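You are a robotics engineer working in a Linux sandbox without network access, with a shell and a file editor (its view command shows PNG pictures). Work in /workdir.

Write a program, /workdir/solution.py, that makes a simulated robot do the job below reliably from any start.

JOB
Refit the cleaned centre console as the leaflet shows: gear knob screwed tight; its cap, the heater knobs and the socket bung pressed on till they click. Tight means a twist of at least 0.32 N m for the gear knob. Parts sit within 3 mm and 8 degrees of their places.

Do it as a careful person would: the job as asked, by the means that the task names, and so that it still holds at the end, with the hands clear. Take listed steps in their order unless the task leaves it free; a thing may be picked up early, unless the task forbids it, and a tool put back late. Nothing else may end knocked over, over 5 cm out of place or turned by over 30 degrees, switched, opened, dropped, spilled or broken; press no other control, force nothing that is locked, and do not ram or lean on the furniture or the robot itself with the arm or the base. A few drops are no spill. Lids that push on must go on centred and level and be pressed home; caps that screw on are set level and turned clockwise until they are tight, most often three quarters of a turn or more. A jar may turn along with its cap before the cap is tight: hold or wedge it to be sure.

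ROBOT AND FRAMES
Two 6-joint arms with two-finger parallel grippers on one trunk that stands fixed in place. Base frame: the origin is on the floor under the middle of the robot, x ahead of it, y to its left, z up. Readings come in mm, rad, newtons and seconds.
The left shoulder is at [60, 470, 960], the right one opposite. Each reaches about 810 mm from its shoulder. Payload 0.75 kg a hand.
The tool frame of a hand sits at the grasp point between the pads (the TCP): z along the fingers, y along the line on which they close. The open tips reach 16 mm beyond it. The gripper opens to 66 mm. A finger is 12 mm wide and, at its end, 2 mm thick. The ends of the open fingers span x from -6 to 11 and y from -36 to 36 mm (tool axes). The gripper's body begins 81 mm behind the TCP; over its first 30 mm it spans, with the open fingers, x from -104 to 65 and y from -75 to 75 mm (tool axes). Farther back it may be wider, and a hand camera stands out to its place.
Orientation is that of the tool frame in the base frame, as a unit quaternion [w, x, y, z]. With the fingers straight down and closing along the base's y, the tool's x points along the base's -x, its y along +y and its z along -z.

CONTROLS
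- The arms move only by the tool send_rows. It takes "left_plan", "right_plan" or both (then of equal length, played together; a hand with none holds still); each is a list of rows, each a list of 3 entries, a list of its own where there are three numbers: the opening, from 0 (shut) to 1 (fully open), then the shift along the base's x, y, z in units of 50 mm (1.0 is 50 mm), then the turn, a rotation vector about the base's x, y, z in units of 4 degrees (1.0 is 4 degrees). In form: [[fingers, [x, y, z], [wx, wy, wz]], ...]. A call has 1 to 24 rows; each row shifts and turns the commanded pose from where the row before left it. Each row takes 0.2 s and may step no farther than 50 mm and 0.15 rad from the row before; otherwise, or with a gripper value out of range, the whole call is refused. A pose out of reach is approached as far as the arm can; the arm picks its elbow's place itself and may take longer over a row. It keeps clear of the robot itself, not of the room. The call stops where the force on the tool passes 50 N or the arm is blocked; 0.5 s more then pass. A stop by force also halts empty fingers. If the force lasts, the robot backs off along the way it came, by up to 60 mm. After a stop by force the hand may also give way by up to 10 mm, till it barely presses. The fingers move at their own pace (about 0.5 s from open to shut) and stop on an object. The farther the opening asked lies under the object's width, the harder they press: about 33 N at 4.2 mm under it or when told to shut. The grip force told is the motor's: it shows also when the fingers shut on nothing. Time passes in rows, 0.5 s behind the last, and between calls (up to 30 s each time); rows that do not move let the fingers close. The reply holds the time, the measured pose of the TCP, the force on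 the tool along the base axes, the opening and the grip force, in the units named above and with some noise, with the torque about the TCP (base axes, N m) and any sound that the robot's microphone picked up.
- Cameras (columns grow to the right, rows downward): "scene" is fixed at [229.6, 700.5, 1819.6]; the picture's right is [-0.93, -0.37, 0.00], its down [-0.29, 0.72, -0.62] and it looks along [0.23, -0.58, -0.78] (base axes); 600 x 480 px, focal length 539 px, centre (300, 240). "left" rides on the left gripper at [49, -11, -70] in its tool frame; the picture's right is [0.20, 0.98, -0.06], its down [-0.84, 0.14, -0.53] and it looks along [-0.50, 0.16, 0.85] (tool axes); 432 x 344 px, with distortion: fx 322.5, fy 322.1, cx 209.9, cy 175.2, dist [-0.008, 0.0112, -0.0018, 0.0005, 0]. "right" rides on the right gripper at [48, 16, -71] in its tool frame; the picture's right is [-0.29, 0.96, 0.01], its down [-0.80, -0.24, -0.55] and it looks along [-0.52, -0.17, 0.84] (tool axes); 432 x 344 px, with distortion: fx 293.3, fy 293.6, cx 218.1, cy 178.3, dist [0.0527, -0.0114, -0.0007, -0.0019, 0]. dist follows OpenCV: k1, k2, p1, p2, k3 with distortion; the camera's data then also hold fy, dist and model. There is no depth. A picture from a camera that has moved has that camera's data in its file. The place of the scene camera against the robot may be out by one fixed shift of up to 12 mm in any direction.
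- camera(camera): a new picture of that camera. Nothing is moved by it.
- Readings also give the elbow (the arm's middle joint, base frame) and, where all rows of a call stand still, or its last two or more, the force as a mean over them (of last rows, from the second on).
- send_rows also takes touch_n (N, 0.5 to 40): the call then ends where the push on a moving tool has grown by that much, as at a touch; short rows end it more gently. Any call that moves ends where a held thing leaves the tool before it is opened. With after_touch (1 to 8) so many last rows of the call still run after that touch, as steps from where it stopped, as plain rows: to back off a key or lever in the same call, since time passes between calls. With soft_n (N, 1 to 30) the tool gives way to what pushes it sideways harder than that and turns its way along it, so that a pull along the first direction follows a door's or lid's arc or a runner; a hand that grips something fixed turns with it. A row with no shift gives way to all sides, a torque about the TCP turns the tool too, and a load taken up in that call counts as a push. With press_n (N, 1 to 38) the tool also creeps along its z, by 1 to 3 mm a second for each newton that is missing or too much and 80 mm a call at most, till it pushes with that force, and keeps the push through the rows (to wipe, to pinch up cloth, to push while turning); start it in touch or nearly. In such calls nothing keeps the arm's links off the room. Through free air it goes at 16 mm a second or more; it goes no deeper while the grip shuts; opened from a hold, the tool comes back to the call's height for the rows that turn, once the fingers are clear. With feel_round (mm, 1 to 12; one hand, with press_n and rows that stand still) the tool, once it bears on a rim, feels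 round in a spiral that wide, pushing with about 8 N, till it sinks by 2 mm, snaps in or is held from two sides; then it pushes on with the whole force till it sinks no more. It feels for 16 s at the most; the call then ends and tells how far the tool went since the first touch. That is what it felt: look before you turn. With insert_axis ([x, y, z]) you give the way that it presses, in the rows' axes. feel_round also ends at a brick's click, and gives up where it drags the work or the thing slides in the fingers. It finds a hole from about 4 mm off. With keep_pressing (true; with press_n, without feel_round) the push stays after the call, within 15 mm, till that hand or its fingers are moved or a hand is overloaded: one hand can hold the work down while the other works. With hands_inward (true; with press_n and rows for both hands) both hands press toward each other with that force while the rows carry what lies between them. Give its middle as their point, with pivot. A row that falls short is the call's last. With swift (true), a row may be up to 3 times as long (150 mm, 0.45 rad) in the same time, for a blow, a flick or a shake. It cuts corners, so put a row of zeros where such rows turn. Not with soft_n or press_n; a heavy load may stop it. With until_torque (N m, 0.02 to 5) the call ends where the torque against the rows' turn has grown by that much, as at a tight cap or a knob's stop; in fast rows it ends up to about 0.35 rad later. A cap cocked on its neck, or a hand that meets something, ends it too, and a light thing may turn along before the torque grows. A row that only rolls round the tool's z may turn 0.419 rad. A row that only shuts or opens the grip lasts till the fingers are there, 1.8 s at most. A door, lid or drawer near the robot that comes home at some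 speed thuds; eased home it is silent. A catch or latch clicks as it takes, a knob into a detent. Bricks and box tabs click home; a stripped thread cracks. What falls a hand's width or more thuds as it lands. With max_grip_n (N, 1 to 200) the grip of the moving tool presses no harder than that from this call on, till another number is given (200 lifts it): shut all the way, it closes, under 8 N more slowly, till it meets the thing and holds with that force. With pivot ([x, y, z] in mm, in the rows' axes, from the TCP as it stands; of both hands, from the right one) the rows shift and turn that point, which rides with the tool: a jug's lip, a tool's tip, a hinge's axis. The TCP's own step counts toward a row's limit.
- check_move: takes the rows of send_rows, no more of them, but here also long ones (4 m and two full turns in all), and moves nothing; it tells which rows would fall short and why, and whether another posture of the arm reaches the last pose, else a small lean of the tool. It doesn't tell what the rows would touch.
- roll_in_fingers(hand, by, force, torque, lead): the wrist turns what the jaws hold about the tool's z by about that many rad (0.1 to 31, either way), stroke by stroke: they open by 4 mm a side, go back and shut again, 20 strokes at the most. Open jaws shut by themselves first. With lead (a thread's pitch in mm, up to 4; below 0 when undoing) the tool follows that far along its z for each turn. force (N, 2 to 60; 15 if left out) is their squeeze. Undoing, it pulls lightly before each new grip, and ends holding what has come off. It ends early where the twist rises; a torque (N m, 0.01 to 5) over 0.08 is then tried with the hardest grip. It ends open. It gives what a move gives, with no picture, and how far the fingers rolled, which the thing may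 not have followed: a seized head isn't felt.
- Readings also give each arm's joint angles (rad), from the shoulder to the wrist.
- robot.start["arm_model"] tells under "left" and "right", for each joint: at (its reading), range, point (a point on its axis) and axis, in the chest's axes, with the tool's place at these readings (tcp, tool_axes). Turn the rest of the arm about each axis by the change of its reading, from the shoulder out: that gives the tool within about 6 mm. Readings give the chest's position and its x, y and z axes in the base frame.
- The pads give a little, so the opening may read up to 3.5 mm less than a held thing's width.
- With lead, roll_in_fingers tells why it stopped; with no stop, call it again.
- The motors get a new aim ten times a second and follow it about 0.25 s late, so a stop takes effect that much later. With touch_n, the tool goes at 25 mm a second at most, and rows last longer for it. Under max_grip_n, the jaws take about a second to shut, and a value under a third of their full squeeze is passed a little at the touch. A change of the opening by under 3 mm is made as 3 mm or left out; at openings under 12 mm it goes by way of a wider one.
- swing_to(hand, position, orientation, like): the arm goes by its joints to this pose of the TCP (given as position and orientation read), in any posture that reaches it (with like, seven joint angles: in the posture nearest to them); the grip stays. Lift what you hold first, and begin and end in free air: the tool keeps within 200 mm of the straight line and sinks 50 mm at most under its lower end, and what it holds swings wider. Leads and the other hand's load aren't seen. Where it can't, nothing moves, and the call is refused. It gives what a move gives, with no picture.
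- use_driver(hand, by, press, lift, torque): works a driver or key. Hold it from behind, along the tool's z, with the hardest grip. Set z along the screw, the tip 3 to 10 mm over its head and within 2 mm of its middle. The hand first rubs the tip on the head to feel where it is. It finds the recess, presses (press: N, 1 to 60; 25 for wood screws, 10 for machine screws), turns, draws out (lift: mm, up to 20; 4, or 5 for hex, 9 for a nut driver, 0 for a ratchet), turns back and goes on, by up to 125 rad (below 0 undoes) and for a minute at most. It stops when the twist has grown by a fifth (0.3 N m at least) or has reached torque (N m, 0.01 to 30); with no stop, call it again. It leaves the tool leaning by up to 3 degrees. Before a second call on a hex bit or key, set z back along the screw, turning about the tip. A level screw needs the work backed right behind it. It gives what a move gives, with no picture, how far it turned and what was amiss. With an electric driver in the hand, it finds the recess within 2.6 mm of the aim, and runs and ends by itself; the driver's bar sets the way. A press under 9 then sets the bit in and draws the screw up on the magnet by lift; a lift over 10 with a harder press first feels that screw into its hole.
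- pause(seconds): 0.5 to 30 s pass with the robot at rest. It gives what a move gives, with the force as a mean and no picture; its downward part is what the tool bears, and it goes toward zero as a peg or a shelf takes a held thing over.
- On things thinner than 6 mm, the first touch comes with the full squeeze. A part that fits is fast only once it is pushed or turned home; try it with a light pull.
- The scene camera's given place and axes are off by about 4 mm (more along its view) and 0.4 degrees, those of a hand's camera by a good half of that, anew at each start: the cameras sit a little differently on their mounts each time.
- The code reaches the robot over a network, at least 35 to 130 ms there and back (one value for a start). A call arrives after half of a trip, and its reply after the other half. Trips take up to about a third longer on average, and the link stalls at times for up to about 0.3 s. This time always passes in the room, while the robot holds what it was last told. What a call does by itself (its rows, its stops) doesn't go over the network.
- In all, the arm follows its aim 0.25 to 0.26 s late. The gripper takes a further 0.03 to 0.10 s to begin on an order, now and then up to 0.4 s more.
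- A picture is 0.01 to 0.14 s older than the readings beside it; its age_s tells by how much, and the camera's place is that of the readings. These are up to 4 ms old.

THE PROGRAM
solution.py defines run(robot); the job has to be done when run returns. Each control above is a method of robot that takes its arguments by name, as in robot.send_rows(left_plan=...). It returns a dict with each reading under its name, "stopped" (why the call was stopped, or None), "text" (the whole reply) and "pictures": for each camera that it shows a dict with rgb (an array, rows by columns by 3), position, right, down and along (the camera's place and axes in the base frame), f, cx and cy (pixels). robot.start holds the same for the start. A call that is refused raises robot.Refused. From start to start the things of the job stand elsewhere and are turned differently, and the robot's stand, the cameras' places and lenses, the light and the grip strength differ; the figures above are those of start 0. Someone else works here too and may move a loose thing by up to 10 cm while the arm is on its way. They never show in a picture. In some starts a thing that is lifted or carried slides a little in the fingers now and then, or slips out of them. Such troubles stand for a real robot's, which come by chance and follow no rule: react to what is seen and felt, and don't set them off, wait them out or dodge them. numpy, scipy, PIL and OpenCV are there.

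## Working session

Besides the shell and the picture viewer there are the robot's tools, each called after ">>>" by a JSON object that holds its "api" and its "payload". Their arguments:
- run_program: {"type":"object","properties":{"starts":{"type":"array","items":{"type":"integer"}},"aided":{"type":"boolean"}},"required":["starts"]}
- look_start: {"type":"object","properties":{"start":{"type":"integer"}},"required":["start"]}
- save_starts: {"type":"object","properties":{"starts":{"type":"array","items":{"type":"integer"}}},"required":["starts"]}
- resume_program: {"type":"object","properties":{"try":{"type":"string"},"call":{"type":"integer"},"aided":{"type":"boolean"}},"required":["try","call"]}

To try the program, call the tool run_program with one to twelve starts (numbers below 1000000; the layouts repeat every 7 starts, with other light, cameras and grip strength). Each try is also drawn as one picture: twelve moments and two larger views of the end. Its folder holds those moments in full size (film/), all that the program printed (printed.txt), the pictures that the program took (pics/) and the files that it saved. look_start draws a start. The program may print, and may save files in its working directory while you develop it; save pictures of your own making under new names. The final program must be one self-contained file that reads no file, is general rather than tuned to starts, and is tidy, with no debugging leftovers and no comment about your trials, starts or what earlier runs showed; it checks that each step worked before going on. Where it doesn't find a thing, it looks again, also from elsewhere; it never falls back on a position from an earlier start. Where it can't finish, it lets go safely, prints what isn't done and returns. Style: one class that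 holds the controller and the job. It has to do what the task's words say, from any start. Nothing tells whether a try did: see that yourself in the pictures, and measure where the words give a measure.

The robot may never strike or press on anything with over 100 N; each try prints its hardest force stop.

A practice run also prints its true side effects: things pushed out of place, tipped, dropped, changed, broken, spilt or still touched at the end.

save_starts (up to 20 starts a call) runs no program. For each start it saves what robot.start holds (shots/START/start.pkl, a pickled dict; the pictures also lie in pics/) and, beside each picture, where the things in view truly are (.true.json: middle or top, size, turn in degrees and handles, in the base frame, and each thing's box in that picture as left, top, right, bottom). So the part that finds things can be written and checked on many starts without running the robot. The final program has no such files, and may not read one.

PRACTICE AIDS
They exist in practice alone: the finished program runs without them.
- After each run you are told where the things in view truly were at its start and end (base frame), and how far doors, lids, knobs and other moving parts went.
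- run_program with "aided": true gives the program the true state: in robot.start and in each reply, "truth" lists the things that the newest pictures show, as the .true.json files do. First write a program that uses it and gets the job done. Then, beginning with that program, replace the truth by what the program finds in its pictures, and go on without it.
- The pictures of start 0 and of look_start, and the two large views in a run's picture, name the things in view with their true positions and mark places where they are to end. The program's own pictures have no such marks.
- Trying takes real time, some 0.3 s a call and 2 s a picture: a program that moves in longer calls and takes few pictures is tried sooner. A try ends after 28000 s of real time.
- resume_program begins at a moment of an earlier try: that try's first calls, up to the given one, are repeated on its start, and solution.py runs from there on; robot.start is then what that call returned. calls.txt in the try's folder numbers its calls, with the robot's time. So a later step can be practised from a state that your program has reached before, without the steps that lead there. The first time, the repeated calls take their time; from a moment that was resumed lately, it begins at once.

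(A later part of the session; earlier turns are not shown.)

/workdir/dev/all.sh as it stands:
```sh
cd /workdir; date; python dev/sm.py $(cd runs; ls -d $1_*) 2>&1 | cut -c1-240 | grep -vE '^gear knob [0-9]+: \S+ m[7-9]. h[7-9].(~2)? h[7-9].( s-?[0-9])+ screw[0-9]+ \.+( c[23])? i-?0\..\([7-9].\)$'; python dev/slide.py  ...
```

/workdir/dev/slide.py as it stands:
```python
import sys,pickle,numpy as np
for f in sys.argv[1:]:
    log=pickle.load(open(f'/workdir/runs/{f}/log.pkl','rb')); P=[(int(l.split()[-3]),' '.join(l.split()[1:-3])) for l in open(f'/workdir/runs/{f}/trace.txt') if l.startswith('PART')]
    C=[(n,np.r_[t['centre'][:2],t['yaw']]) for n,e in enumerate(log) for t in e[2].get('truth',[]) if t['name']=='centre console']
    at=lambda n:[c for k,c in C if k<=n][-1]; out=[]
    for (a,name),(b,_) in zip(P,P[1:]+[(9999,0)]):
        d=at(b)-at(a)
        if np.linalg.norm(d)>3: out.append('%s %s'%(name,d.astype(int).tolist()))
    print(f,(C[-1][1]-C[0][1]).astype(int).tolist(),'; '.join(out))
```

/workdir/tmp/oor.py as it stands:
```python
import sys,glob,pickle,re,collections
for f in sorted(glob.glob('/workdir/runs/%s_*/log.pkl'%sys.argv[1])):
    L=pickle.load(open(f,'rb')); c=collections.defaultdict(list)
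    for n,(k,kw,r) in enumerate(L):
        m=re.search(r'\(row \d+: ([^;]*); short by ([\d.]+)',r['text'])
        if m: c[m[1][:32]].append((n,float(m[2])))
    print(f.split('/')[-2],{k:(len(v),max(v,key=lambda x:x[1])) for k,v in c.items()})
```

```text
    def main(J, robot): J.refit()
                        ~~~~~~~^^
  File "solution.py", line 2025, in refit
    self.fit_part(part)
    ~~~~~~~~~~~~~^^^^^^
  File "solution.py", line 2071, in <lambda>
    orig = getattr(ConsoleFitter, name); setattr(ConsoleFitter, name, lambda J, *a, **k: fn(J, lambda: orig(J, *a, **k), *a, **k))
                                                                                         ~~^^^^^^^^^^^^^^^^^^^^^^^^^^^^^^^^^^^^^^
  File "solution.py", line 2092, in _
    def _(J, go, part): keep(J); say('PART', part.name, N(J), 'clock', J.readings['clock']); return go()
                                                                                                    ~~^^
  File "solution.py", line 2071, in <lambda>
    orig = getattr(ConsoleFitter, name); setattr(ConsoleFitter, name, lambda J, *a, **k: fn(J, lambda: orig(J, *a, **k), *a, **k))
                                                                                                       ~~~~^^^^^^^^^^^^
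  File "solution.py", line 2012, in fit_part
    if move.hand and self.pick(part, move) and self.put(part, move):
                                               ~~~~~~~~^^^^^^^^^^^^
  File "solution.py", line 1902, in put
    return self.screw(hand, part)
           ~~~~~~~~~~^^^^^^^^^^^^
  File "solution.py", line 2071, in <lambda>
    orig = getattr(ConsoleFitter, name); setattr(ConsoleFitter, name, lambda J, *a, **k: fn(J, lambda: orig(J, *a, **k), *a, **k))
                                                                                         ~~^^^^^^^^^^^^^^^^^^^^^^^^^^^^^^^^^^^^^^
  File "solution.py", line 2094, in _
    def _(J, go, *a): keep(J); say('  screw', N(J)); return go()
                                                            ~~^^
  File "solution.py", line 2071, in <lambda>
    orig = getattr(ConsoleFitter, name); setattr(ConsoleFitter, name, lambda J, *a, **k: fn(J, lambda: orig(J, *a, **k), *a, **k))
                                                                                                       ~~~~^^^^^^^^^^^^
  File "solution.py", line 1964, in screw
    if self.stroke(hand, knob, torques) or not self.regrip(hand, knob, middle):
                                               ~~~~~~~~~~~^^^^^^^^^^^^^^^^^^^^
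  File "solution.py", line 1943, in regrip
    self.glide(hand, self.tool(hand), learn=0)
    ~~~~~~~~~~^^^^^^^^^^^^^^^^^^^^^^^^^^^^^^^^
TypeError: ConsoleFitter.glide() got an unexpected keyword argument 'learn'
real 851s

start 140: the program ran to its end; ended at 1094 s after 847 calls; force stops 0; side effects: console knob is still touched; picture: runs/048_start140/film.png
truly, at the start (base frame, mm): centre console middle [547.0, -70.0, 805.0], turned -80.0 degrees; red switch middle [545.0, 271.0, 755.0], turned -105.0 degrees; blue switch middle [446.0, 196.0, 755.0], turned -82.0 degrees; yellow switch middle [451.0, 373.0, 755.0], turned -102.0 degrees; orange switch middle [515.0, 212.0, 755.0], turned -132.0 degrees; green switch middle [519.0, 332.0, 755.0], turned -91.0 degrees; white switch middle [487.0, 259.0, 755.0], turned -85.0 degrees; cup liner middle [488.0, -359.0, 767.0], turned -78.0 degrees; cup liner middle [411.0, -478.0, 767.0], turned -82.0 degrees; coin holder middle [538.0, -497.0, 757.0], turned -74.0 degrees; gear gaiter middle [605.0, -371.0, 771.0], turned -100.0 degrees; gaiter collar middle [746.0, 319.0, 747.0], turned -89.0 degrees; gear knob middle [731.0, -341.0, 766.0], turned -93.0 degrees; knob cap middle [705.0, -502.0, 749.0], turned -100.0 degrees; heater knob middle [642.0, 216.0, 752.0], turned -97.0 degrees; heater knob middle [620.0, 314.0, 752.0], turned -83.0 degrees
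truly, at the end (base frame, mm): centre console middle [550.0, -70.0, 805.0], turned -80.0 degrees; red switch middle [486.0, 42.0, 789.0], turned -81.0 degrees; blue switch middle [530.0, 49.0, 789.0], turned -81.0 degrees; yellow switch middle [575.0, 57.0, 789.0], turned -80.0 degrees; orange switch middle [513.0, -121.0, 789.0], turned -80.0 degrees; green switch middle [558.0, -114.0, 789.0], turned -81.0 degrees; white switch middle [602.0, -106.0, 789.0], turned -80.0 degrees; cup liner middle [610.0, -174.0, 777.0], turned 12.0 degrees; cup liner middle [529.0, -188.0, 777.0], turned -52.0 degrees; coin holder middle [581.0, -250.0, 788.0], turned -81.0 degrees; gear gaiter middle [544.0, -32.0, 813.0], turned -80.0 degrees; gaiter collar middle [544.0, -33.0, 847.0], turned -118.0 degrees; gear knob middle [544.0, -32.0, 889.0], turned -98.0 degrees; knob cap middle [705.0, -502.0, 749.0], turned -100.0 degrees; heater knob middle [573.0, 118.0, 801.0], turned -114.0 degrees; heater knob middle [467.0, 100.0, 801.0], turned -113.0 degrees
in main
    def main(J, robot): J.refit()
                        ~~~~~~~^^
  File "solution.py", line 2025, in refit
    self.fit_part(part)
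    ~~~~~~~~~~~~~^^^^^^
  File "solution.py", line 2071, in <lambda>
    orig = getattr(ConsoleFitter, name); setattr(ConsoleFitter, name, lambda J, *a, **k: fn(J, lambda: orig(J, *a, **k), *a, **k))
                                                                                         ~~^^^^^^^^^^^^^^^^^^^^^^^^^^^^^^^^^^^^^^
  File "solution.py", line 2092, in _
    def _(J, go, part): keep(J); say('PART', part.name, N(J), 'clock', J.readings['clock']); return go()
                                                                                                    ~~^^
  File "solution.py", line 2071, in <lambda>
    orig = getattr(ConsoleFitter, name); setattr(ConsoleFitter, name, lambda J, *a, **k: fn(J, lambda: orig(J, *a, **k), *a, **k))
                                                                                                       ~~~~^^^^^^^^^^^^
  File "solution.py", line 2012, in fit_part
    if move.hand and self.pick(part, move) and self.put(part, move):
                                               ~~~~~~~~^^^^^^^^^^^^
  File "solution.py", line 1902, in put
    return self.screw(hand, part)
           ~~~~~~~~~~^^^^^^^^^^^^
  File "solution.py", line 2071, in <lambda>
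    orig = getattr(ConsoleFitter, name); setattr(ConsoleFitter, name, lambda J, *a, **k: fn(J, lambda: orig(J, *a, **k), *a, **k))
                                                                                         ~~^^^^^^^^^^^^^^^^^^^^^^^^^^^^^^^^^^^^^^
  File "solution.py", line 2094, in _
    def _(J, go, *a): keep(J); say('  screw', N(J)); return go()
                                                            ~~^^
  File "solution.py", line 2071, in <lambda>
    orig = getattr(ConsoleFitter, name); setattr(ConsoleFitter, name, lambda J, *a, **k: fn(J, lambda: orig(J, *a, **k), *a, **k))
                                                                                                       ~~~~^^^^^^^^^^^^
  File "solution.py", line 1964, in screw
    if self.stroke(hand, knob, torques) or not self.regrip(hand, knob, middle):
                                               ~~~~~~~~~~~^^^^^^^^^^^^^^^^^^^^
  File "solution.py", line 1943, in regrip
    self.glide(hand, self.tool(hand), learn=0)
    ~~~~~~~~~~^^^^^^^^^^^^^^^^^^^^^^^^^^^^^^^^
TypeError: ConsoleFitter.glide() got an unexpected keyword argument 'learn'
real 905s

start 141: the program ran to its end; ended at 1119 s after 827 calls; force stops 0; side effects: console knob is still touched; picture: runs/048_start141/film.png
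truly, at the start (base frame, mm): centre console middle [504.0, -127.0, 789.0], turned -76.0 degrees; red switch middle [351.0, 226.0, 743.0], turned -100.0 degrees; blue switch middle [277.0, 12.0, 743.0], turned -88.0 degrees; yellow switch middle [360.0, 342.0, 743.0], turned -91.0 degrees; orange switch middle [253.0, 59.0, 743.0], turned -126.0 degrees; green switch middle [316.0, 84.0, 743.0], turned -124.0 degrees; white switch middle [307.0, 281.0, 743.0], turned -97.0 degrees; cup liner middle [373.0, -375.0, 754.0], turned -84.0 degrees; cup liner middle [423.0, -473.0, 754.0], turned -51.0 degrees; coin holder middle [608.0, -531.0, 744.0], turned -64.0 degrees; gear gaiter middle [548.0, -406.0, 757.0], turned -70.0 degrees; gaiter collar middle [599.0, 325.0, 735.0], turned -51.0 degrees; gear knob middle [723.0, -258.0, 753.0], turned -103.0 degrees; knob cap middle [722.0, -393.0, 738.0], turned -93.0 degrees; heater knob middle [429.0, 133.0, 740.0], turned -87.0 degrees; heater knob middle [446.0, 207.0, 740.0], turned -114.0 degrees
truly, at the end (base frame, mm): centre console middle [504.0, -128.0, 789.0], turned -76.0 degrees; red switch middle [439.0, -31.0, 774.0], turned -76.0 degrees; blue switch middle [479.0, -20.0, 774.0], turned -76.0 degrees; yellow switch middle [519.0, -11.0, 774.0], turned -76.0 degrees; orange switch middle [474.0, -178.0, 774.0], turned -76.0 degrees; green switch middle [514.0, -168.0, 774.0], turned -77.0 degrees; white switch middle [554.0, -158.0, 774.0], turned -76.0 degrees; cup liner middle [493.0, -237.0, 763.0], turned -69.0 degrees; cup liner middle [565.0, -219.0, 763.0], turned -22.0 degrees; coin holder middle [545.0, -289.0, 773.0], turned -76.0 degrees; gear gaiter middle [497.0, -94.0, 795.0], turned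 -76.0 degrees; gaiter collar middle [496.0, -95.0, 827.0], turned -5.0 degrees; gear knob middle [496.0, -94.0, 864.0], turned -161.0 degrees; knob cap middle [722.0, -393.0, 738.0], turned -93.0 degrees; heater knob middle [513.0, 45.0, 785.0], turned -118.0 degrees; heater knob middle [417.0, 21.0, 785.0], turned -126.0 degrees
in main
    def main(J, robot): J.refit()
                        ~~~~~~~^^
  File "solution.py", line 2025, in refit
    self.fit_part(part)
    ~~~~~~~~~~~~~^^^^^^
  File "solution.py", line 2071, in <lambda>
    orig = getattr(ConsoleFitter, name); setattr(ConsoleFitter, name, lambda J, *a, **k: fn(J, lambda: orig(J, *a, **k), *a, **k))
                                                                                         ~~^^^^^^^^^^^^^^^^^^^^^^^^^^^^^^^^^^^^^^
  File "solution.py", line 2092, in _
    def _(J, go, part): keep(J); say('PART', part.name, N(J), 'clock', J.readings['clock']); return go()
                                                                                                    ~~^^
  File "solution.py", line 2071, in <lambda>
    orig = getattr(ConsoleFitter, name); setattr(ConsoleFitter, name, lambda J, *a, **k: fn(J, lambda: orig(J, *a, **k), *a, **k))
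                                                                                                       ~~~~^^^^^^^^^^^^
  File "solution.py", line 2012, in fit_part
    if move.hand and self.pick(part, move) and self.put(part, move):
                                               ~~~~~~~~^^^^^^^^^^^^
  File "solution.py", line 1902, in put
    return self.screw(hand, part)
           ~~~~~~~~~~^^^^^^^^^^^^
  File "solution.py", line 2071, in <lambda>
    orig = getattr(ConsoleFitter, name); setattr(ConsoleFitter, name, lambda J, *a, **k: fn(J, lambda: orig(J, *a, **k), *a, **k))
                                                                                         ~~^^^^^^^^^^^^^^^^^^^^^^^^^^^^^^^^^^^^^^
  File "solution.py", line 2094, in _
    def _(J, go, *a): keep(J); say('  screw', N(J)); return go()
                                                            ~~^^
  File "solution.py", line 2071, in <lambda>
    orig = getattr(ConsoleFitter, name); setattr(ConsoleFitter, name, lambda J, *a, **k: fn(J, lambda: orig(J, *a, **k), *a, **k))
                                                                                                       ~~~~^^^^^^^^^^^^
  File "solution.py", line 1964, in screw
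    if self.stroke(hand, knob, torques) or not self.regrip(hand, knob, middle):
                                               ~~~~~~~~~~~^^^^^^^^^^^^^^^^^^^^
  File "solution.py", line 1943, in regrip
    self.glide(hand, self.tool(hand), learn=0)
    ~~~~~~~~~~^^^^^^^^^^^^^^^^^^^^^^^^^^^^^^^^
TypeError: ConsoleFitter.glide() got an unexpected keyword argument 'learn'
real 949s

start 142: the program ran to its end; ended at 1083 s after 879 calls; force stops 0; side effects: console knob is still touched; picture: runs/048_start142/film.png
truly, at the start (base frame, mm): centre console middle [584.0, -61.0, 803.0], turned -88.0 degrees; red switch middle [415.0, 225.0, 755.0], turned -100.0 degrees; blue switch middle [364.0, 31.0, 755.0], turned -50.0 degrees; white switch middle [478.0, 332.0, 755.0], turned -52.0 degrees; orange switch middle [317.0, 90.0, 755.0], turned -109.0 degrees; yellow switch middle [420.0, 319.0, 755.0], turned -87.0 degrees; green switch middle [309.0, 242.0, 755.0], turned -79.0 degrees; cup liner middle [477.0, -387.0, 766.0], turned -85.0 degrees; cup liner middle [543.0, -533.0, 766.0], turned -80.0 degrees; coin holder middle [662.0, -495.0, 756.0], turned -74.0 degrees; gear gaiter middle [602.0, -405.0, 769.0], turned -73.0 degrees; gaiter collar middle [681.0, 296.0, 746.0], turned -103.0 degrees; gear knob middle [743.0, -304.0, 765.0], turned -68.0 degrees; knob cap middle [673.0, -346.0, 749.0], turned -90.0 degrees; heater knob middle [557.0, 239.0, 751.0], turned -44.0 degrees; heater knob middle [475.0, 240.0, 751.0], turned -80.0 degrees
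truly, at the end (base frame, mm): centre console middle [590.0, -64.0, 803.0], turned -89.0 degrees; red switch middle [543.0, 53.0, 787.0], turned -88.0 degrees; blue switch middle [587.0, 55.0, 787.0], turned -88.0 degrees; white switch middle [632.0, 56.0, 787.0], turned -88.0 degrees; orange switch middle [548.0, -109.0, 787.0], turned -89.0 degrees; yellow switch middle [592.0, -108.0, 787.0], turned -88.0 degrees; green switch middle [636.0, -106.0, 787.0], turned -89.0 degrees; cup liner middle [634.0, -173.0, 776.0], turned 4.0 degrees; cup liner middle [553.0, -175.0, 776.0], turned -36.0 degrees; coin holder middle [596.0, -242.0, 786.0], turned -88.0 degrees; gear gaiter middle [590.0, -26.0, 811.0], turned -89.0 degrees; gaiter collar middle [590.0, -27.0, 844.0], turned -89.0 degrees; gear knob middle [589.0, -27.0, 884.0], turned -64.0 degrees; knob cap middle [673.0, -346.0, 749.0], turned -90.0 degrees; heater knob middle [533.0, 113.0, 799.0], turned -59.0 degrees; heater knob middle [639.0, 115.0, 799.0], turned 9.0 degrees
in main
    def main(J, robot): J.refit()
                        ~~~~~~~^^
  File "solution.py", line 2025, in refit
    self.fit_part(part)
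    ~~~~~~~~~~~~~^^^^^^
  File "solution.py", line 2071, in <lambda>
    orig = getattr(ConsoleFitter, name); setattr(ConsoleFitter, name, lambda J, *a, **k: fn(J, lambda: orig(J, *a, **k), *a, **k))
                                                                                         ~~^^^^^^^^^^^^^^^^^^^^^^^^^^^^^^^^^^^^^^
  File "solution.py", line 2092, in _
    def _(J, go, part): keep(J); say('PART', part.name, N(J), 'clock', J.readings['clock']); return go()
                                                                                                    ~~^^
  File "solution.py", line 2071, in <lambda>
    orig = getattr(ConsoleFitter, name); setattr(ConsoleFitter, name, lambda J, *a, **k: fn(J, lambda: orig(J, *a, **k), *a, **k))
                                                                                                       ~~~~^^^^^^^^^^^^
  File "solution.py", line 2012, in fit_part
    if move.hand and self.pick(part, move) and self.put(part, move):
                                               ~~~~~~~~^^^^^^^^^^^^
  File "solution.py", line 1902, in put
    return self.screw(hand, part)
           ~~~~~~~~~~^^^^^^^^^^^^
  File "solution.py", line 2071, in <lambda>
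    orig = getattr(ConsoleFitter, name); setattr(ConsoleFitter, name, lambda J, *a, **k: fn(J, lambda: orig(J, *a, **k), *a, **k))
                                                                                         ~~^^^^^^^^^^^^^^^^^^^^^^^^^^^^^^^^^^^^^^
  File "solution.py", line 2094, in _
    def _(J, go, *a): keep(J); say('  screw', N(J)); return go()
                                                            ~~^^
  File "solution.py", line 2071, in <lambda>
    orig = getattr(ConsoleFitter, name); setattr(ConsoleFitter, name, lambda J, *a, **k: fn(J, lambda: orig(J, *a, **k), *a, **k))
                                                                                                       ~~~~^^^^^^^^^^^^
  File "solution.py", line 1964, in screw
    if self.stroke(hand, knob, torques) or not self.regrip(hand, knob, middle):
                                               ~~~~~~~~~~~^^^^^^^^^^^^^^^^^^^^
  File "solution.py", line 1943, in regrip
    self.glide(hand, self.tool(hand), learn=0)
    ~~~~~~~~~~^^^^^^^^^^^^^^^^^^^^^^^^^^^^^^^^
TypeError: ConsoleFitter.glide() got an unexpected keyword argument 'learn'
real 922s

start 143: the program ran to its end; ended at 1679 s after 1231 calls; force stops 0; side effects: console knob is still touched; picture: runs/048_start143/film.png
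truly, at the start (base frame, mm): centre console middle [522.0, -181.0, 791.0], turned -97.0 degrees; red switch middle [495.0, 214.0, 748.0], turned -105.0 degrees; blue switch middle [420.0, 96.0, 748.0], turned -105.0 degrees; green switch middle [418.0, 150.0, 748.0], turned -90.0 degrees; orange switch middle [513.0, 101.0, 748.0], turned -92.0 degrees; yellow switch middle [481.0, 318.0, 748.0], turned -94.0 degrees; white switch middle [617.0, 313.0, 748.0], turned -129.0 degrees; cup liner middle [369.0, -329.0, 758.0], turned -71.0 degrees; cup liner middle [361.0, -418.0, 758.0], turned -81.0 degrees; coin holder middle [512.0, -556.0, 749.0], turned -101.0 degrees; gear gaiter middle [470.0, -457.0, 761.0], turned -87.0 degrees; gaiter collar middle [740.0, 256.0, 740.0], turned -99.0 degrees; gear knob middle [625.0, -442.0, 757.0], turned -112.0 degrees; knob cap middle [726.0, -423.0, 742.0], turned -79.0 degrees; heater knob middle [550.0, 194.0, 745.0], turned -93.0 degrees; heater knob middle [550.0, 248.0, 745.0], turned -77.0 degrees
truly, at the end (base frame, mm): centre console middle [522.0, -179.0, 791.0], turned -98.0 degrees; red switch middle [497.0, -68.0, 777.0], turned -98.0 degrees; blue switch middle [536.0, -74.0, 777.0], turned -98.0 degrees; green switch middle [576.0, -79.0, 777.0], turned -98.0 degrees; orange switch middle [477.0, -213.0, 777.0], turned -98.0 degrees; yellow switch middle [517.0, -218.0, 777.0], turned -97.0 degrees; cup liner middle [473.0, -272.0, 767.0], turned -71.0 degrees; cup liner middle [544.0, -282.0, 767.0], turned -67.0 degrees; coin holder middle [500.0, -337.0, 776.0], turned -98.0 degrees; gear gaiter middle [527.0, -145.0, 798.0], turned -98.0 degrees; gaiter collar middle [527.0, -146.0, 828.0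], turned -99.0 degrees; gear knob middle [526.0, -146.0, 863.0], turned -168.0 degrees; knob cap middle [726.0, -423.0, 742.0], turned -79.0 degrees; heater knob middle [496.0, -15.0, 788.0], turned -152.0 degrees; heater knob middle [590.0, -27.0, 788.0], turned -151.0 degrees; socket bung middle [543.0, -21.0, 777.0], turned -86.0 degrees
n main
    def main(J, robot): J.refit()
                        ~~~~~~~^^
  File "solution.py", line 2025, in refit
    self.fit_part(part)
    ~~~~~~~~~~~~~^^^^^^
  File "solution.py", line 2071, in <lambda>
    orig = getattr(ConsoleFitter, name); setattr(ConsoleFitter, name, lambda J, *a, **k: fn(J, lambda: orig(J, *a, **k), *a, **k))
                                                                                         ~~^^^^^^^^^^^^^^^^^^^^^^^^^^^^^^^^^^^^^^
  File "solution.py", line 2092, in _
    def _(J, go, part): keep(J); say('PART', part.name, N(J), 'clock', J.readings['clock']); return go()
                                                                                                    ~~^^
  File "solution.py", line 2071, in <lambda>
    orig = getattr(ConsoleFitter, name); setattr(ConsoleFitter, name, lambda J, *a, **k: fn(J, lambda: orig(J, *a, **k), *a, **k))
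                                                                                                       ~~~~^^^^^^^^^^^^
  File "solution.py", line 2012, in fit_part
    if move.hand and self.pick(part, move) and self.put(part, move):
                                               ~~~~~~~~^^^^^^^^^^^^
  File "solution.py", line 1902, in put
    return self.screw(hand, part)
           ~~~~~~~~~~^^^^^^^^^^^^
  File "solution.py", line 2071, in <lambda>
    orig = getattr(ConsoleFitter, name); setattr(ConsoleFitter, name, lambda J, *a, **k: fn(J, lambda: orig(J, *a, **k), *a, **k))
                                                                                         ~~^^^^^^^^^^^^^^^^^^^^^^^^^^^^^^^^^^^^^^
  File "solution.py", line 2094, in _
    def _(J, go, *a): keep(J); say('  screw', N(J)); return go()
                                                            ~~^^
  File "solution.py", line 2071, in <lambda>
    orig = getattr(ConsoleFitter, name); setattr(ConsoleFitter, name, lambda J, *a, **k: fn(J, lambda: orig(J, *a, **k), *a, **k))
                                                                                                       ~~~~^^^^^^^^^^^^
  File "solution.py", line 1964, in screw
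    if self.stroke(hand, knob, torques) or not self.regrip(hand, knob, middle):
                                               ~~~~~~~~~~~^^^^^^^^^^^^^^^^^^^^
  File "solution.py", line 1943, in regrip
    self.glide(hand, self.tool(hand), learn=0)
    ~~~~~~~~~~^^^^^^^^^^^^^^^^^^^^^^^^^^^^^^^^
TypeError: ConsoleFitter.glide() got an unexpected keyword argument 'learn'
real 1384s

start 144: the program ran to its end; ended at 1023 s after 832 calls; force stops 0; side effects: console knob is still touched; picture: runs/048_start144/film.png
truly, at the start (base frame, mm): centre console middle [521.0, -13.0, 800.0], turned -101.0 degrees; red switch middle [483.0, 301.0, 755.0], turned -80.0 degrees; blue switch middle [365.0, 231.0, 755.0], turned -118.0 degrees; green switch middle [384.0, 312.0, 755.0], turned -123.0 degrees; orange switch middle [415.0, 217.0, 755.0], turned -96.0 degrees; white switch middle [503.0, 344.0, 755.0], turned -81.0 degrees; yellow switch middle [414.0, 414.0, 755.0], turned -79.0 degrees; cup liner middle [493.0, -314.0, 766.0], turned -74.0 degrees; cup liner middle [506.0, -438.0, 766.0], turned -46.0 degrees; coin holder middle [619.0, -435.0, 756.0], turned -90.0 degrees; gear gaiter middle [587.0, -311.0, 769.0], turned -81.0 degrees; gaiter collar middle [647.0, 392.0, 747.0], turned -94.0 degrees; gear knob middle [686.0, -283.0, 765.0], turned -115.0 degrees; knob cap middle [675.0, -363.0, 750.0], turned -101.0 degrees; heater knob middle [678.0, 161.0, 752.0], turned -48.0 degrees; heater knob middle [586.0, 262.0, 752.0], turned -66.0 degrees
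truly, at the end (base frame, mm): centre console middle [523.0, -15.0, 800.0], turned -102.0 degrees; blue switch middle [545.0, 91.0, 785.0], turned -101.0 degrees; green switch middle [585.0, 83.0, 785.0], turned -101.0 degrees; orange switch middle [475.0, -46.0, 785.0], turned -102.0 degrees; white switch middle [515.0, -55.0, 785.0], turned -101.0 degrees; yellow switch middle [555.0, -63.0, 785.0], turned -102.0 degrees; cup liner middle [539.0, -123.0, 775.0], turned -60.0 degrees; cup liner middle [467.0, -107.0, 775.0], turned -2.0 degrees; coin holder middle [491.0, -176.0, 784.0], turned -102.0 degrees; gear gaiter middle [530.0, 19.0, 806.0], turned -102.0 degrees; gaiter collar middle [530.0, 18.0, 837.0], turned -94.0 degrees; gear knob middle [530.0, 18.0, 874.0], turned -141.0 degrees; knob cap middle [675.0, -363.0, 750.0], turned -101.0 degrees; heater knob middle [603.0, 135.0, 796.0], turned -93.0 degrees; heater knob middle [508.0, 154.0, 796.0], turned -82.0 degrees; socket bung middle [556.0, 144.0, 785.0], turned -5.0 degrees
in main
    def main(J, robot): J.refit()
                        ~~~~~~~^^
  File "solution.py", line 2025, in refit
    self.fit_part(part)
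    ~~~~~~~~~~~~~^^^^^^
  File "solution.py", line 2071, in <lambda>
    orig = getattr(ConsoleFitter, name); setattr(ConsoleFitter, name, lambda J, *a, **k: fn(J, lambda: orig(J, *a, **k), *a, **k))
                                                                                         ~~^^^^^^^^^^^^^^^^^^^^^^^^^^^^^^^^^^^^^^
  File "solution.py", line 2092, in _
    def _(J, go, part): keep(J); say('PART', part.name, N(J), 'clock', J.readings['clock']); return go()
                                                                                                    ~~^^
  File "solution.py", line 2071, in <lambda>
    orig = getattr(ConsoleFitter, name); setattr(ConsoleFitter, name, lambda J, *a, **k: fn(J, lambda: orig(J, *a, **k), *a, **k))
                                                                                                       ~~~~^^^^^^^^^^^^
  File "solution.py", line 2012, in fit_part
    if move.hand and self.pick(part, move) and self.put(part, move):
                                               ~~~~~~~~^^^^^^^^^^^^
  File "solution.py", line 1902, in put
    return self.screw(hand, part)
           ~~~~~~~~~~^^^^^^^^^^^^
  File "solution.py", line 2071, in <lambda>
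    orig = getattr(ConsoleFitter, name); setattr(ConsoleFitter, name, lambda J, *a, **k: fn(J, lambda: orig(J, *a, **k), *a, **k))
                                                                                         ~~^^^^^^^^^^^^^^^^^^^^^^^^^^^^^^^^^^^^^^
  File "solution.py", line 2094, in _
    def _(J, go, *a): keep(J); say('  screw', N(J)); return go()
                                                            ~~^^
  File "solution.py", line 2071, in <lambda>
    orig = getattr(ConsoleFitter, name); setattr(ConsoleFitter, name, lambda J, *a, **k: fn(J, lambda: orig(J, *a, **k), *a, **k))
                                                                                                       ~~~~^^^^^^^^^^^^
  File "solution.py", line 1964, in screw
    if self.stroke(hand, knob, torques) or not self.regrip(hand, knob, middle):
                                               ~~~~~~~~~~~^^^^^^^^^^^^^^^^^^^^
  File "solution.py", line 1943, in regrip
    self.glide(hand, self.tool(hand), learn=0)
    ~~~~~~~~~~^^^^^^^^^^^^^^^^^^^^^^^^^^^^^^^^
TypeError: ConsoleFitter.glide() got an unexpected keyword argument 'learn'
real 903s

start 145: the program ran to its end; ended at 1030 s after 804 calls; force stops 0; side effects: console knob is still touched; picture: runs/048_start145/film.png
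truly, at the start (base frame, mm): centre console middle [497.0, -20.0, 805.0], turned -91.0 degrees; red switch middle [423.0, 317.0, 761.0], turned -93.0 degrees; blue switch middle [360.0, 195.0, 761.0], turned -85.0 degrees; green switch middle [377.0, 373.0, 761.0], turned -73.0 degrees; orange switch middle [449.0, 256.0, 761.0], turned -83.0 degrees; white switch middle [461.0, 412.0, 761.0], turned -102.0 degrees; yellow switch middle [384.0, 453.0, 761.0], turned -110.0 degrees; cup liner middle [435.0, -297.0, 771.0], turned -97.0 degrees; cup liner middle [437.0, -403.0, 771.0], turned -79.0 degrees; coin holder middle [589.0, -416.0, 762.0], turned -103.0 degrees; gear gaiter middle [558.0, -323.0, 774.0], turned -76.0 degrees; gaiter collar middle [618.0, 451.0, 753.0], turned -57.0 degrees; gear knob middle [665.0, -291.0, 770.0], turned -88.0 degrees; knob cap middle [733.0, -366.0, 755.0], turned -99.0 degrees; heater knob middle [541.0, 326.0, 758.0], turned -88.0 degrees; heater knob middle [541.0, 407.0, 758.0], turned -66.0 degrees
truly, at the end (base frame, mm): centre console middle [500.0, -19.0, 805.0], turned -92.0 degrees; red switch middle [462.0, 90.0, 791.0], turned -92.0 degrees; blue switch middle [503.0, 89.0, 791.0], turned -92.0 degrees; green switch middle [544.0, 88.0, 791.0], turned -92.0 degrees; orange switch middle [458.0, -59.0, 791.0], turned -91.0 degrees; white switch middle [499.0, -60.0, 791.0], turned -92.0 degrees; yellow switch middle [539.0, -61.0, 791.0], turned -92.0 degrees; cup liner middle [460.0, -120.0, 780.0], turned -82.0 degrees; cup liner middle [534.0, -122.0, 780.0], turned -50.0 degrees; coin holder middle [495.0, -185.0, 790.0], turned -91.0 degrees; gear gaiter middle [501.0, 15.0, 812.0], turned -92.0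 degrees; gaiter collar middle [501.0, 14.0, 843.0], turned -151.0 degrees; gear knob middle [501.0, 15.0, 878.0], turned -59.0 degrees; knob cap middle [733.0, -366.0, 755.0], turned -99.0 degrees; heater knob middle [553.0, 142.0, 802.0], turned -105.0 degrees; heater knob middle [456.0, 145.0, 802.0], turned -96.0 degrees
in main
    def main(J, robot): J.refit()
                        ~~~~~~~^^
  File "solution.py", line 2025, in refit
    self.fit_part(part)
    ~~~~~~~~~~~~~^^^^^^
  File "solution.py", line 2071, in <lambda>
    orig = getattr(ConsoleFitter, name); setattr(ConsoleFitter, name, lambda J, *a, **k: fn(J, lambda: orig(J, *a, **k), *a, **k))
                                                                                         ~~^^^^^^^^^^^^^^^^^^^^^^^^^^^^^^^^^^^^^^
  File "solution.py", line 2092, in _
    def _(J, go, part): keep(J); say('PART', part.name, N(J), 'clock', J.readings['clock']); return go()
                                                                                                    ~~^^
  File "solution.py", line 2071, in <lambda>
    orig = getattr(ConsoleFitter, name); setattr(ConsoleFitter, name, lambda J, *a, **k: fn(J, lambda: orig(J, *a, **k), *a, **k))
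                                                                                                       ~~~~^^^^^^^^^^^^
  File "solution.py", line 2012, in fit_part
    if move.hand and self.pick(part, move) and self.put(part, move):
                                               ~~~~~~~~^^^^^^^^^^^^
  File "solution.py", line 1902, in put
    return self.screw(hand, part)
           ~~~~~~~~~~^^^^^^^^^^^^
  File "solution.py", line 2071, in <lambda>
    orig = getattr(ConsoleFitter, name); setattr(ConsoleFitter, name, lambda J, *a, **k: fn(J, lambda: orig(J, *a, **k), *a, **k))
                                                                                         ~~^^^^^^^^^^^^^^^^^^^^^^^^^^^^^^^^^^^^^^
  File "solution.py", line 2094, in _
    def _(J, go, *a): keep(J); say('  screw', N(J)); return go()
                                                            ~~^^
  File "solution.py", line 2071, in <lambda>
    orig = getattr(ConsoleFitter, name); setattr(ConsoleFitter, name, lambda J, *a, **k: fn(J, lambda: orig(J, *a, **k), *a, **k))
                                                                                                       ~~~~^^^^^^^^^^^^
  File "solution.py", line 1964, in screw
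    if self.stroke(hand, knob, torques) or not self.regrip(hand, knob, middle):
                                               ~~~~~~~~~~~^^^^^^^^^^^^^^^^^^^^
  File "solution.py", line 1943, in regrip
    self.glide(hand, self.tool(hand), learn=0)
    ~~~~~~~~~~^^^^^^^^^^^^^^^^^^^^^^^^^^^^^^^^
TypeError: ConsoleFitter.glide() got an unexpected keyword argument 'learn'
real 895s

start 146: the program ran to its end; ended at 956 s after 786 calls; force stops 0; side effects: console knob is still touched; picture: runs/048_start146/film.png
truly, at the start (base frame, mm): centre console middle [533.0, -30.0, 785.0], turned -69.0 degrees; red switch middle [468.0, 206.0, 742.0], turned -73.0 degrees; blue switch middle [380.0, 196.0, 742.0], turned -72.0 degrees; green switch middle [403.0, 279.0, 742.0], turned -90.0 degrees; orange switch middle [320.0, 217.0, 742.0], turned -73.0 degrees; white switch middle [280.0, 336.0, 742.0], turned -113.0 degrees; yellow switch middle [332.0, 343.0, 742.0], turned -44.0 degrees; cup liner middle [410.0, -238.0, 753.0], turned -56.0 degrees; cup liner middle [479.0, -333.0, 753.0], turned -49.0 degrees; coin holder middle [572.0, -411.0, 743.0], turned -46.0 degrees; gear gaiter middle [572.0, -288.0, 755.0], turned -58.0 degrees; gaiter collar middle [668.0, 382.0, 735.0], turned -70.0 degrees; gear knob middle [675.0, -252.0, 752.0], turned -99.0 degrees; knob cap middle [744.0, -391.0, 737.0], turned -107.0 degrees; heater knob middle [523.0, 309.0, 740.0], turned -83.0 degrees; heater knob middle [570.0, 346.0, 740.0], turned -102.0 degrees
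truly, at the end (base frame, mm): centre console middle [535.0, -29.0, 785.0], turned -68.0 degrees; red switch middle [460.0, 54.0, 771.0], turned -68.0 degrees; blue switch middle [497.0, 68.0, 771.0], turned -68.0 degrees; green switch middle [532.0, 83.0, 771.0], turned -69.0 degrees; orange switch middle [514.0, -79.0, 771.0], turned -68.0 degrees; white switch middle [550.0, -65.0, 771.0], turned -68.0 degrees; yellow switch middle [587.0, -50.0, 771.0], turned -68.0 degrees; cup liner middle [605.0, -106.0, 761.0], turned -131.0 degrees; cup liner middle [539.0, -133.0, 761.0], turned -35.0 degrees; coin holder middle [595.0, -175.0, 770.0], turned -68.0 degrees; gear gaiter middle [524.0, 2.0, 792.0], turned -68.0 degrees; gaiter collar middle [524.0, 1.0, 822.0], turned -85.0 degrees; gear knob middle [523.0, 2.0, 857.0], turned -119.0 degrees; knob cap middle [744.0, -391.0, 737.0], turned -107.0 degrees; heater knob middle [520.0, 134.0, 782.0], turned -98.0 degrees; heater knob middle [434.0, 100.0, 782.0], turned -116.0 degrees
in main
    def main(J, robot): J.refit()
                        ~~~~~~~^^
  File "solution.py", line 2025, in refit
    self.fit_part(part)
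    ~~~~~~~~~~~~~^^^^^^
  File "solution.py", line 2071, in <lambda>
    orig = getattr(ConsoleFitter, name); setattr(ConsoleFitter, name, lambda J, *a, **k: fn(J, lambda: orig(J, *a, **k), *a, **k))
                                                                                         ~~^^^^^^^^^^^^^^^^^^^^^^^^^^^^^^^^^^^^^^
  File "solution.py", line 2092, in _
    def _(J, go, part): keep(J); say('PART', part.name, N(J), 'clock', J.readings['clock']); return go()
                                                                                                    ~~^^
  File "solution.py", line 2071, in <lambda>
    orig = getattr(ConsoleFitter, name); setattr(ConsoleFitter, name, lambda J, *a, **k: fn(J, lambda: orig(J, *a, **k), *a, **k))
                                                                                                       ~~~~^^^^^^^^^^^^
  File "solution.py", line 2012, in fit_part
    if move.hand and self.pick(part, move) and self.put(part, move):
                                               ~~~~~~~~^^^^^^^^^^^^
  File "solution.py", line 1902, in put
    return self.screw(hand, part)
           ~~~~~~~~~~^^^^^^^^^^^^
  File "solution.py", line 2071, in <lambda>
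    orig = getattr(ConsoleFitter, name); setattr(ConsoleFitter, name, lambda J, *a, **k: fn(J, lambda: orig(J, *a, **k), *a, **k))
                                                                                         ~~^^^^^^^^^^^^^^^^^^^^^^^^^^^^^^^^^^^^^^
  File "solution.py", line 2094, in _
    def _(J, go, *a): keep(J); say('  screw', N(J)); return go()
                                                            ~~^^
  File "solution.py", line 2071, in <lambda>
    orig = getattr(ConsoleFitter, name); setattr(ConsoleFitter, name, lambda J, *a, **k: fn(J, lambda: orig(J, *a, **k), *a, **k))
                                                                                                       ~~~~^^^^^^^^^^^^
  File "solution.py", line 1964, in screw
    if self.stroke(hand, knob, torques) or not self.regrip(hand, knob, middle):
                                               ~~~~~~~~~~~^^^^^^^^^^^^^^^^^^^^
  File "solution.py", line 1943, in regrip
    self.glide(hand, self.tool(hand), learn=0)
    ~~~~~~~~~~^^^^^^^^^^^^^^^^^^^^^^^^^^^^^^^^
TypeError: ConsoleFitter.glide() got an unexpected keyword argument 'learn'
real 834s

start 147: the program ran to its end; ended at 985 s after 822 calls; force stops 0; side effects: console knob is still touched; picture: runs/048_start147/film.png
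truly, at the start (base frame, mm): centre console middle [547.0, -69.0, 805.0], turned -80.0 degrees; red switch middle [545.0, 271.0, 755.0], turned -105.0 degrees; blue switch middle [446.0, 196.0, 755.0], turned -82.0 degrees; yellow switch middle [451.0, 373.0, 755.0], turned -102.0 degrees; orange switch middle [515.0, 212.0, 755.0], turned -132.0 degrees; green switch middle [519.0, 332.0, 755.0], turned -91.0 degrees; white switch middle [487.0, 259.0, 755.0], turned -85.0 degrees; cup liner middle [488.0, -359.0, 767.0], turned -78.0 degrees; cup liner middle [411.0, -478.0, 767.0], turned -82.0 degrees; coin holder middle [539.0, -497.0, 757.0], turned -74.0 degrees; gear gaiter middle [605.0, -371.0, 771.0], turned -100.0 degrees; gaiter collar middle [746.0, 319.0, 747.0], turned -89.0 degrees; gear knob middle [731.0, -341.0, 766.0], turned -93.0 degrees; knob cap middle [705.0, -502.0, 749.0], turned -100.0 degrees; heater knob middle [642.0, 216.0, 752.0], turned -97.0 degrees; heater knob middle [620.0, 314.0, 752.0], turned -83.0 degrees
truly, at the end (base frame, mm): centre console middle [548.0, -69.0, 805.0], turned -80.0 degrees; red switch middle [483.0, 42.0, 789.0], turned -80.0 degrees; blue switch middle [528.0, 49.0, 789.0], turned -80.0 degrees; yellow switch middle [572.0, 57.0, 789.0], turned -80.0 degrees; orange switch middle [511.0, -121.0, 789.0], turned -80.0 degrees; green switch middle [556.0, -113.0, 789.0], turned -80.0 degrees; white switch middle [600.0, -106.0, 789.0], turned -80.0 degrees; cup liner middle [526.0, -188.0, 777.0], turned -63.0 degrees; cup liner middle [607.0, -173.0, 777.0], turned 8.0 degrees; coin holder middle [580.0, -250.0, 788.0], turned -80.0 degrees; gear gaiter middle [542.0, -32.0, 813.0], turned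 -80.0 degrees; gaiter collar middle [542.0, -33.0, 847.0], turned -117.0 degrees; gear knob middle [541.0, -32.0, 889.0], turned -98.0 degrees; knob cap middle [705.0, -502.0, 749.0], turned -100.0 degrees; heater knob middle [570.0, 118.0, 801.0], turned -112.0 degrees; heater knob middle [464.0, 100.0, 801.0], turned -98.0 degrees
in main
    def main(J, robot): J.refit()
                        ~~~~~~~^^
  File "solution.py", line 2025, in refit
    self.fit_part(part)
    ~~~~~~~~~~~~~^^^^^^
  File "solution.py", line 2071, in <lambda>
    orig = getattr(ConsoleFitter, name); setattr(ConsoleFitter, name, lambda J, *a, **k: fn(J, lambda: orig(J, *a, **k), *a, **k))
                                                                                         ~~^^^^^^^^^^^^^^^^^^^^^^^^^^^^^^^^^^^^^^
  File "solution.py", line 2092, in _
    def _(J, go, part): keep(J); say('PART', part.name, N(J), 'clock', J.readings['clock']); return go()
                                                                                                    ~~^^
  File "solution.py", line 2071, in <lambda>
    orig = getattr(ConsoleFitter, name); setattr(ConsoleFitter, name, lambda J, *a, **k: fn(J, lambda: orig(J, *a, **k), *a, **k))
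                                                                                                       ~~~~^^^^^^^^^^^^
  File "solution.py", line 2012, in fit_part
    if move.hand and self.pick(part, move) and self.put(part, move):
                                               ~~~~~~~~^^^^^^^^^^^^
  File "solution.py", line 1902, in put
    return self.screw(hand, part)
           ~~~~~~~~~~^^^^^^^^^^^^
  File "solution.py", line 2071, in <lambda>
    orig = getattr(ConsoleFitter, name); setattr(ConsoleFitter, name, lambda J, *a, **k: fn(J, lambda: orig(J, *a, **k), *a, **k))
                                                                                         ~~^^^^^^^^^^^^^^^^^^^^^^^^^^^^^^^^^^^^^^
  File "solution.py", line 2094, in _
    def _(J, go, *a): keep(J); say('  screw', N(J)); return go()
                                                            ~~^^
  File "solution.py", line 2071, in <lambda>
    orig = getattr(ConsoleFitter, name); setattr(ConsoleFitter, name, lambda J, *a, **k: fn(J, lambda: orig(J, *a, **k), *a, **k))
                                                                                                       ~~~~^^^^^^^^^^^^
  File "solution.py", line 1964, in screw
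    if self.stroke(hand, knob, torques) or not self.regrip(hand, knob, middle):
                                               ~~~~~~~~~~~^^^^^^^^^^^^^^^^^^^^
  File "solution.py", line 1943, in regrip
    self.glide(hand, self.tool(hand), learn=0)
    ~~~~~~~~~~^^^^^^^^^^^^^^^^^^^^^^^^^^^^^^^^
TypeError: ConsoleFitter.glide() got an unexpected keyword argument 'learn'
real 829s

start 148: the program ran to its end; ended at 964 s after 740 calls; force stops 0; side effects: console knob is still touched; picture: runs/048_start148/film.png
truly, at the start (base frame, mm): centre console middle [504.0, -127.0, 789.0], turned -76.0 degrees; red switch middle [351.0, 226.0, 743.0], turned -100.0 degrees; blue switch middle [277.0, 12.0, 743.0], turned -88.0 degrees; yellow switch middle [360.0, 342.0, 743.0], turned -91.0 degrees; orange switch middle [253.0, 59.0, 743.0], turned -126.0 degrees; green switch middle [316.0, 84.0, 743.0], turned -124.0 degrees; white switch middle [307.0, 281.0, 743.0], turned -97.0 degrees; cup liner middle [373.0, -375.0, 754.0], turned -84.0 degrees; cup liner middle [423.0, -473.0, 754.0], turned -51.0 degrees; coin holder middle [608.0, -530.0, 744.0], turned -64.0 degrees; gear gaiter middle [548.0, -406.0, 757.0], turned -70.0 degrees; gaiter collar middle [599.0, 325.0, 735.0], turned -51.0 degrees; gear knob middle [723.0, -258.0, 753.0], turned -103.0 degrees; knob cap middle [722.0, -393.0, 738.0], turned -93.0 degrees; heater knob middle [429.0, 133.0, 740.0], turned -87.0 degrees; heater knob middle [446.0, 207.0, 740.0], turned -114.0 degrees
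truly, at the end (base frame, mm): centre console middle [512.0, -133.0, 789.0], turned -77.0 degrees; red switch middle [447.0, -35.0, 774.0], turned -77.0 degrees; blue switch middle [487.0, -25.0, 774.0], turned -77.0 degrees; yellow switch middle [528.0, -16.0, 774.0], turned -77.0 degrees; orange switch middle [481.0, -182.0, 774.0], turned -77.0 degrees; green switch middle [521.0, -173.0, 774.0], turned -77.0 degrees; white switch middle [561.0, -164.0, 774.0], turned -77.0 degrees; cup liner middle [499.0, -242.0, 763.0], turned -70.0 degrees; cup liner middle [571.0, -225.0, 763.0], turned -21.0 degrees; coin holder middle [550.0, -295.0, 773.0], turned -77.0 degrees; gear gaiter middle [505.0, -100.0, 795.0], turned -77.0 degrees; gaiter collar middle [504.0, -100.0, 827.0], turned -4.0 degrees; gear knob middle [504.0, -99.0, 864.0], turned -159.0 degrees; knob cap middle [722.0, -393.0, 738.0], turned -93.0 degrees; heater knob middle [427.0, 17.0, 785.0], turned -87.0 degrees; leaflet middle [734.0, 69.0, 860.0], turned -64.0 degrees
in main
    def main(J, robot): J.refit()
                        ~~~~~~~^^
  File "solution.py", line 2025, in refit
    self.fit_part(part)
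    ~~~~~~~~~~~~~^^^^^^
  File "solution.py", line 2071, in <lambda>
    orig = getattr(ConsoleFitter, name); setattr(ConsoleFitter, name, lambda J, *a, **k: fn(J, lambda: orig(J, *a, **k), *a, **k))
                                                                                         ~~^^^^^^^^^^^^^^^^^^^^^^^^^^^^^^^^^^^^^^
  File "solution.py", line 2092, in _
    def _(J, go, part): keep(J); say('PART', part.name, N(J), 'clock', J.readings['clock']); return go()
                                                                                                    ~~^^
  File "solution.py", line 2071, in <lambda>
    orig = getattr(ConsoleFitter, name); setattr(ConsoleFitter, name, lambda J, *a, **k: fn(J, lambda: orig(J, *a, **k), *a, **k))
                                                                                                       ~~~~^^^^^^^^^^^^
  File "solution.py", line 2012, in fit_part
    if move.hand and self.pick(part, move) and self.put(part, move):
                                               ~~~~~~~~^^^^^^^^^^^^
  File "solution.py", line 1902, in put
    return self.screw(hand, part)
           ~~~~~~~~~~^^^^^^^^^^^^
  File "solution.py", line 2071, in <lambda>
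    orig = getattr(ConsoleFitter, name); setattr(ConsoleFitter, name, lambda J, *a, **k: fn(J, lambda: orig(J, *a, **k), *a, **k))
                                                                                         ~~^^^^^^^^^^^^^^^^^^^^^^^^^^^^^^^^^^^^^^
  File "solution.py", line 2094, in _
    def _(J, go, *a): keep(J); say('  screw', N(J)); return go()
                                                            ~~^^
  File "solution.py", line 2071, in <lambda>
    orig = getattr(ConsoleFitter, name); setattr(ConsoleFitter, name, lambda J, *a, **k: fn(J, lambda: orig(J, *a, **k), *a, **k))
                                                                                                       ~~~~^^^^^^^^^^^^
  File "solution.py", line 1964, in screw
    if self.stroke(hand, knob, torques) or not self.regrip(hand, knob, middle):
                                               ~~~~~~~~~~~^^^^^^^^^^^^^^^^^^^^
  File "solution.py", line 1943, in regrip
    self.glide(hand, self.tool(hand), learn=0)
    ~~~~~~~~~~^^^^^^^^^^^^^^^^^^^^^^^^^^^^^^^^
TypeError: ConsoleFitter.glide() got an unexpected keyword argument 'learn'
real 821s
```

```bash
cd /workdir; bash dev/all.sh 048; echo; python tmp/oor.py 048 | grep -v '{}'
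```

```text
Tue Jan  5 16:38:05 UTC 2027
== 048_start137
blue switch 123: L12/1.9 m94 h98 h83 s12 h89 s12 s0 i0.2(96)
white switch 275: L0/0.3(rest) m91 h99 h99 s-0 R20/2.2 m94 h92 h90 s12 h90 s12 s0 i0.3(100)
orange switch 372: L32/4.3 m94 h99 h91 s11 h93 s11 s-0 i-0.2(96)
heater knob 502: L32/6.0 m72 h27 h86 s10 s1 snap P27 i0.6(95)
cup liner 588: R8/2.0 m68 h81~4 h66 s32 P37 i0.3(83)
collar 773: L24/3.7 m97 h96 h89 s9 s-0 i-0.1(69)
gear knob 807: R36/2.3 m84 h76 h70 s-1 screw836 .
== 048_start138
heater knob 496: L0/0.6 m94 h94 h92 s10 snap s0 P16 i0.5(94)
gear knob 732: R24/1.4 m91 h87 h92 s-2 screw762 .
== 048_start139
blue switch 125: L8/1.7 m80 h98 h96 s11 s0 c4 i0.2(89)
white switch 266: L0/0.5(rest) m97 h93 h93 s1 R16/1.8 m89 h99 h88~3 s0 c3 i0.8(99)
cup liner 543: R24/3.2 m87 h83 h76 s35 s27 P14 c4 i-0.1(82)
cup liner 589: R4/1.7 m90 h84 h48 s31 P14 i-0.5(88)
gear knob 738: R28/1.6 m87 h87 h83 s-1 screw765 .
== 048_start140
gear knob 800: R32/1.9 m93 h76 h81 s1 screw844 .
== 048_start141
green switch 317: R12/2.3 m23!319 SEARCH319 R0/1.2 m89 h91 h84 s0 i-0.5(98)
orange switch 373: R0/1.8 m99 R4/2.1 m99 h99 h98 s12 s0 i0.1(97)
coin holder 679: R4/1.0 m100 h90 h94 s1 i0.6(99)
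gear knob 793: R40/3.3 m92 h67~8 h77 s-1 screw825 .
== 048_start142
white switch 84: L46/5.4 m93 h89 h86 s16 h85 s14 h89 s14 putback144 s0 L46/5.4 m91 h91 h88 s19 s16 h90 s15 h86 s18 s16 putback230 s0 L44/5.5 m82 h96 h88 s1 c2 i0.4(97)
collar 813: L44/6.2 m89 h79 h79 s-0 i0.2(69)
gear knob 847: R36/2.9 m80 h72 h79 s-1 screw877 .
== 048_start143
blue switch 179: L0/0.3(rest) m86 h98 h99 s-1 R20/1.9 m83!219/t90 SEARCH219 L54/2.4(rest) m78/t90 L-42/1.5(rest) m83/t90 h92~4/t90 h76/t10 s3 L0/0.5(rest) m67 h100 h97~2 s-1 R20/1.9 m68 h99 h92 s16 s14 s0 i0.4(95)
socket bung 725: L32/4.1 m24!728 SEARCH728 L32/4.0 m91 h84 h88 c2 s5 snap P25 i0.0(97)
heater knob 772: L0/0.8(rest) m94 h96 h96 s-1 R32/4.2 m95 h92 h91~4/t5 s2 snap P14 i0.7(96)
heater knob 850: L20/2.1 m94 h91 h86 s12 h84 s10 s1 snap P14 i-0.0(93)
coin holder 1011: R0/1.0 m95 h87 h91 s2 P39 i-1.0(98)
collar 1114: L40/5.5(rest) m93 h82~3 h81/t4 s-0 R8/2.1 m96 h85 h84 s0 i0.3(72)
gear knob 1196: R8/0.3 m89 h82 h80 s-1 screw1225 .
== 048_start144
green switch 76: L20/4.0 m92 h100 h91 s12 s8 h91 s13 h77 s12 s1 i0.1(93)
socket bung 415: L50/5.3(rest) m83 h74~5 h71 s-0 L8/1.0 m85 h83 h92 s16 s13 s10 snap P26 i0.1(96)
heater knob 489: L32/5.7 m75 h85 h82 s2 snap P24 c6 i0.8(89)
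collar 737: L24/4.0 m97 h97 h95 s14 s9 h94 s8 s-0 i0.1(70)
gear knob 804: R36/2.3 m88 h75 h79 s-1 screw830 .
== 048_start145
yellow switch 205: L0/0.3(rest) m97 h100 h99 s1 R20/1.9 m95 h98 h96 s2 P31 i1.4(99)
white switch 281: L0/0.3(rest) m08!285 SEARCH285 L0/0.3(rest) m94 h100 h100 s1 R8/1.4 m98 h97 h90 s13 s2 P28 i1.0(100)
socket bung 451: L16/1.4 m89 h88 h89 s4 s2 snap P15 c4 i-0.5(95)
gaiter 689: R24/1.7 m90 h91 h88~4 s1 c3 i0.6(78)
collar 724: L20/3.6 m97 h95 h91 s23 s1 i0.3(68)
gear knob 771: R28/1.5 m90 h88 h87 s-2 screw802 .
== 048_start146
gear knob 757: R28/1.5 m91 h88 h91 s-1 screw783 .
== 048_start147
heater knob 562: L4/0.7 m02!564 SEARCH564 L4/0.7 m90 h94 h89 snap s0 P13 i-0.2(92)
collar 752: L36/4.9 m91 h71 h81~4 s0 i0.3(74)
gear knob 792: R32/1.9 m93 h83 h81 s0 screw819 .
== 048_start148
green switch 273: R12/2.1 m87 h92~3 h88 s12 s0 i0.3(94)
socket bung 349: L8/1.0 m92 h90 h91 s10 s5 snap P24 c4 i-0.2(95)
cup liner 468: R4/1.6 m94 h91 h78 s35 h80 s34 P14 i0.3(96)
gear knob 702: R40/3.6 m92 h75 h82 s-1 screw738 .
048_start139 [11, -2, 1] blue switch [2, -3, 0]
048_start142 [6, -3, -1] white switch [3, -1, 0]
048_start144 [2, -2, -1] heater knob [3, -1, -1]
137: 3 0 10 ; 138: 3 0 16 ; 139: 3 0 15 ; 140: 3 0 15 ; 141: 3 0 20 ; 142: 3 0 13 ; 143: 3 0 9 ; 144: 3 0 17 ; 145: 3 0 14 ; 146: 3 0 21 ; 147: 3 0 14 ; 148: 3 0 21 ; 
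```

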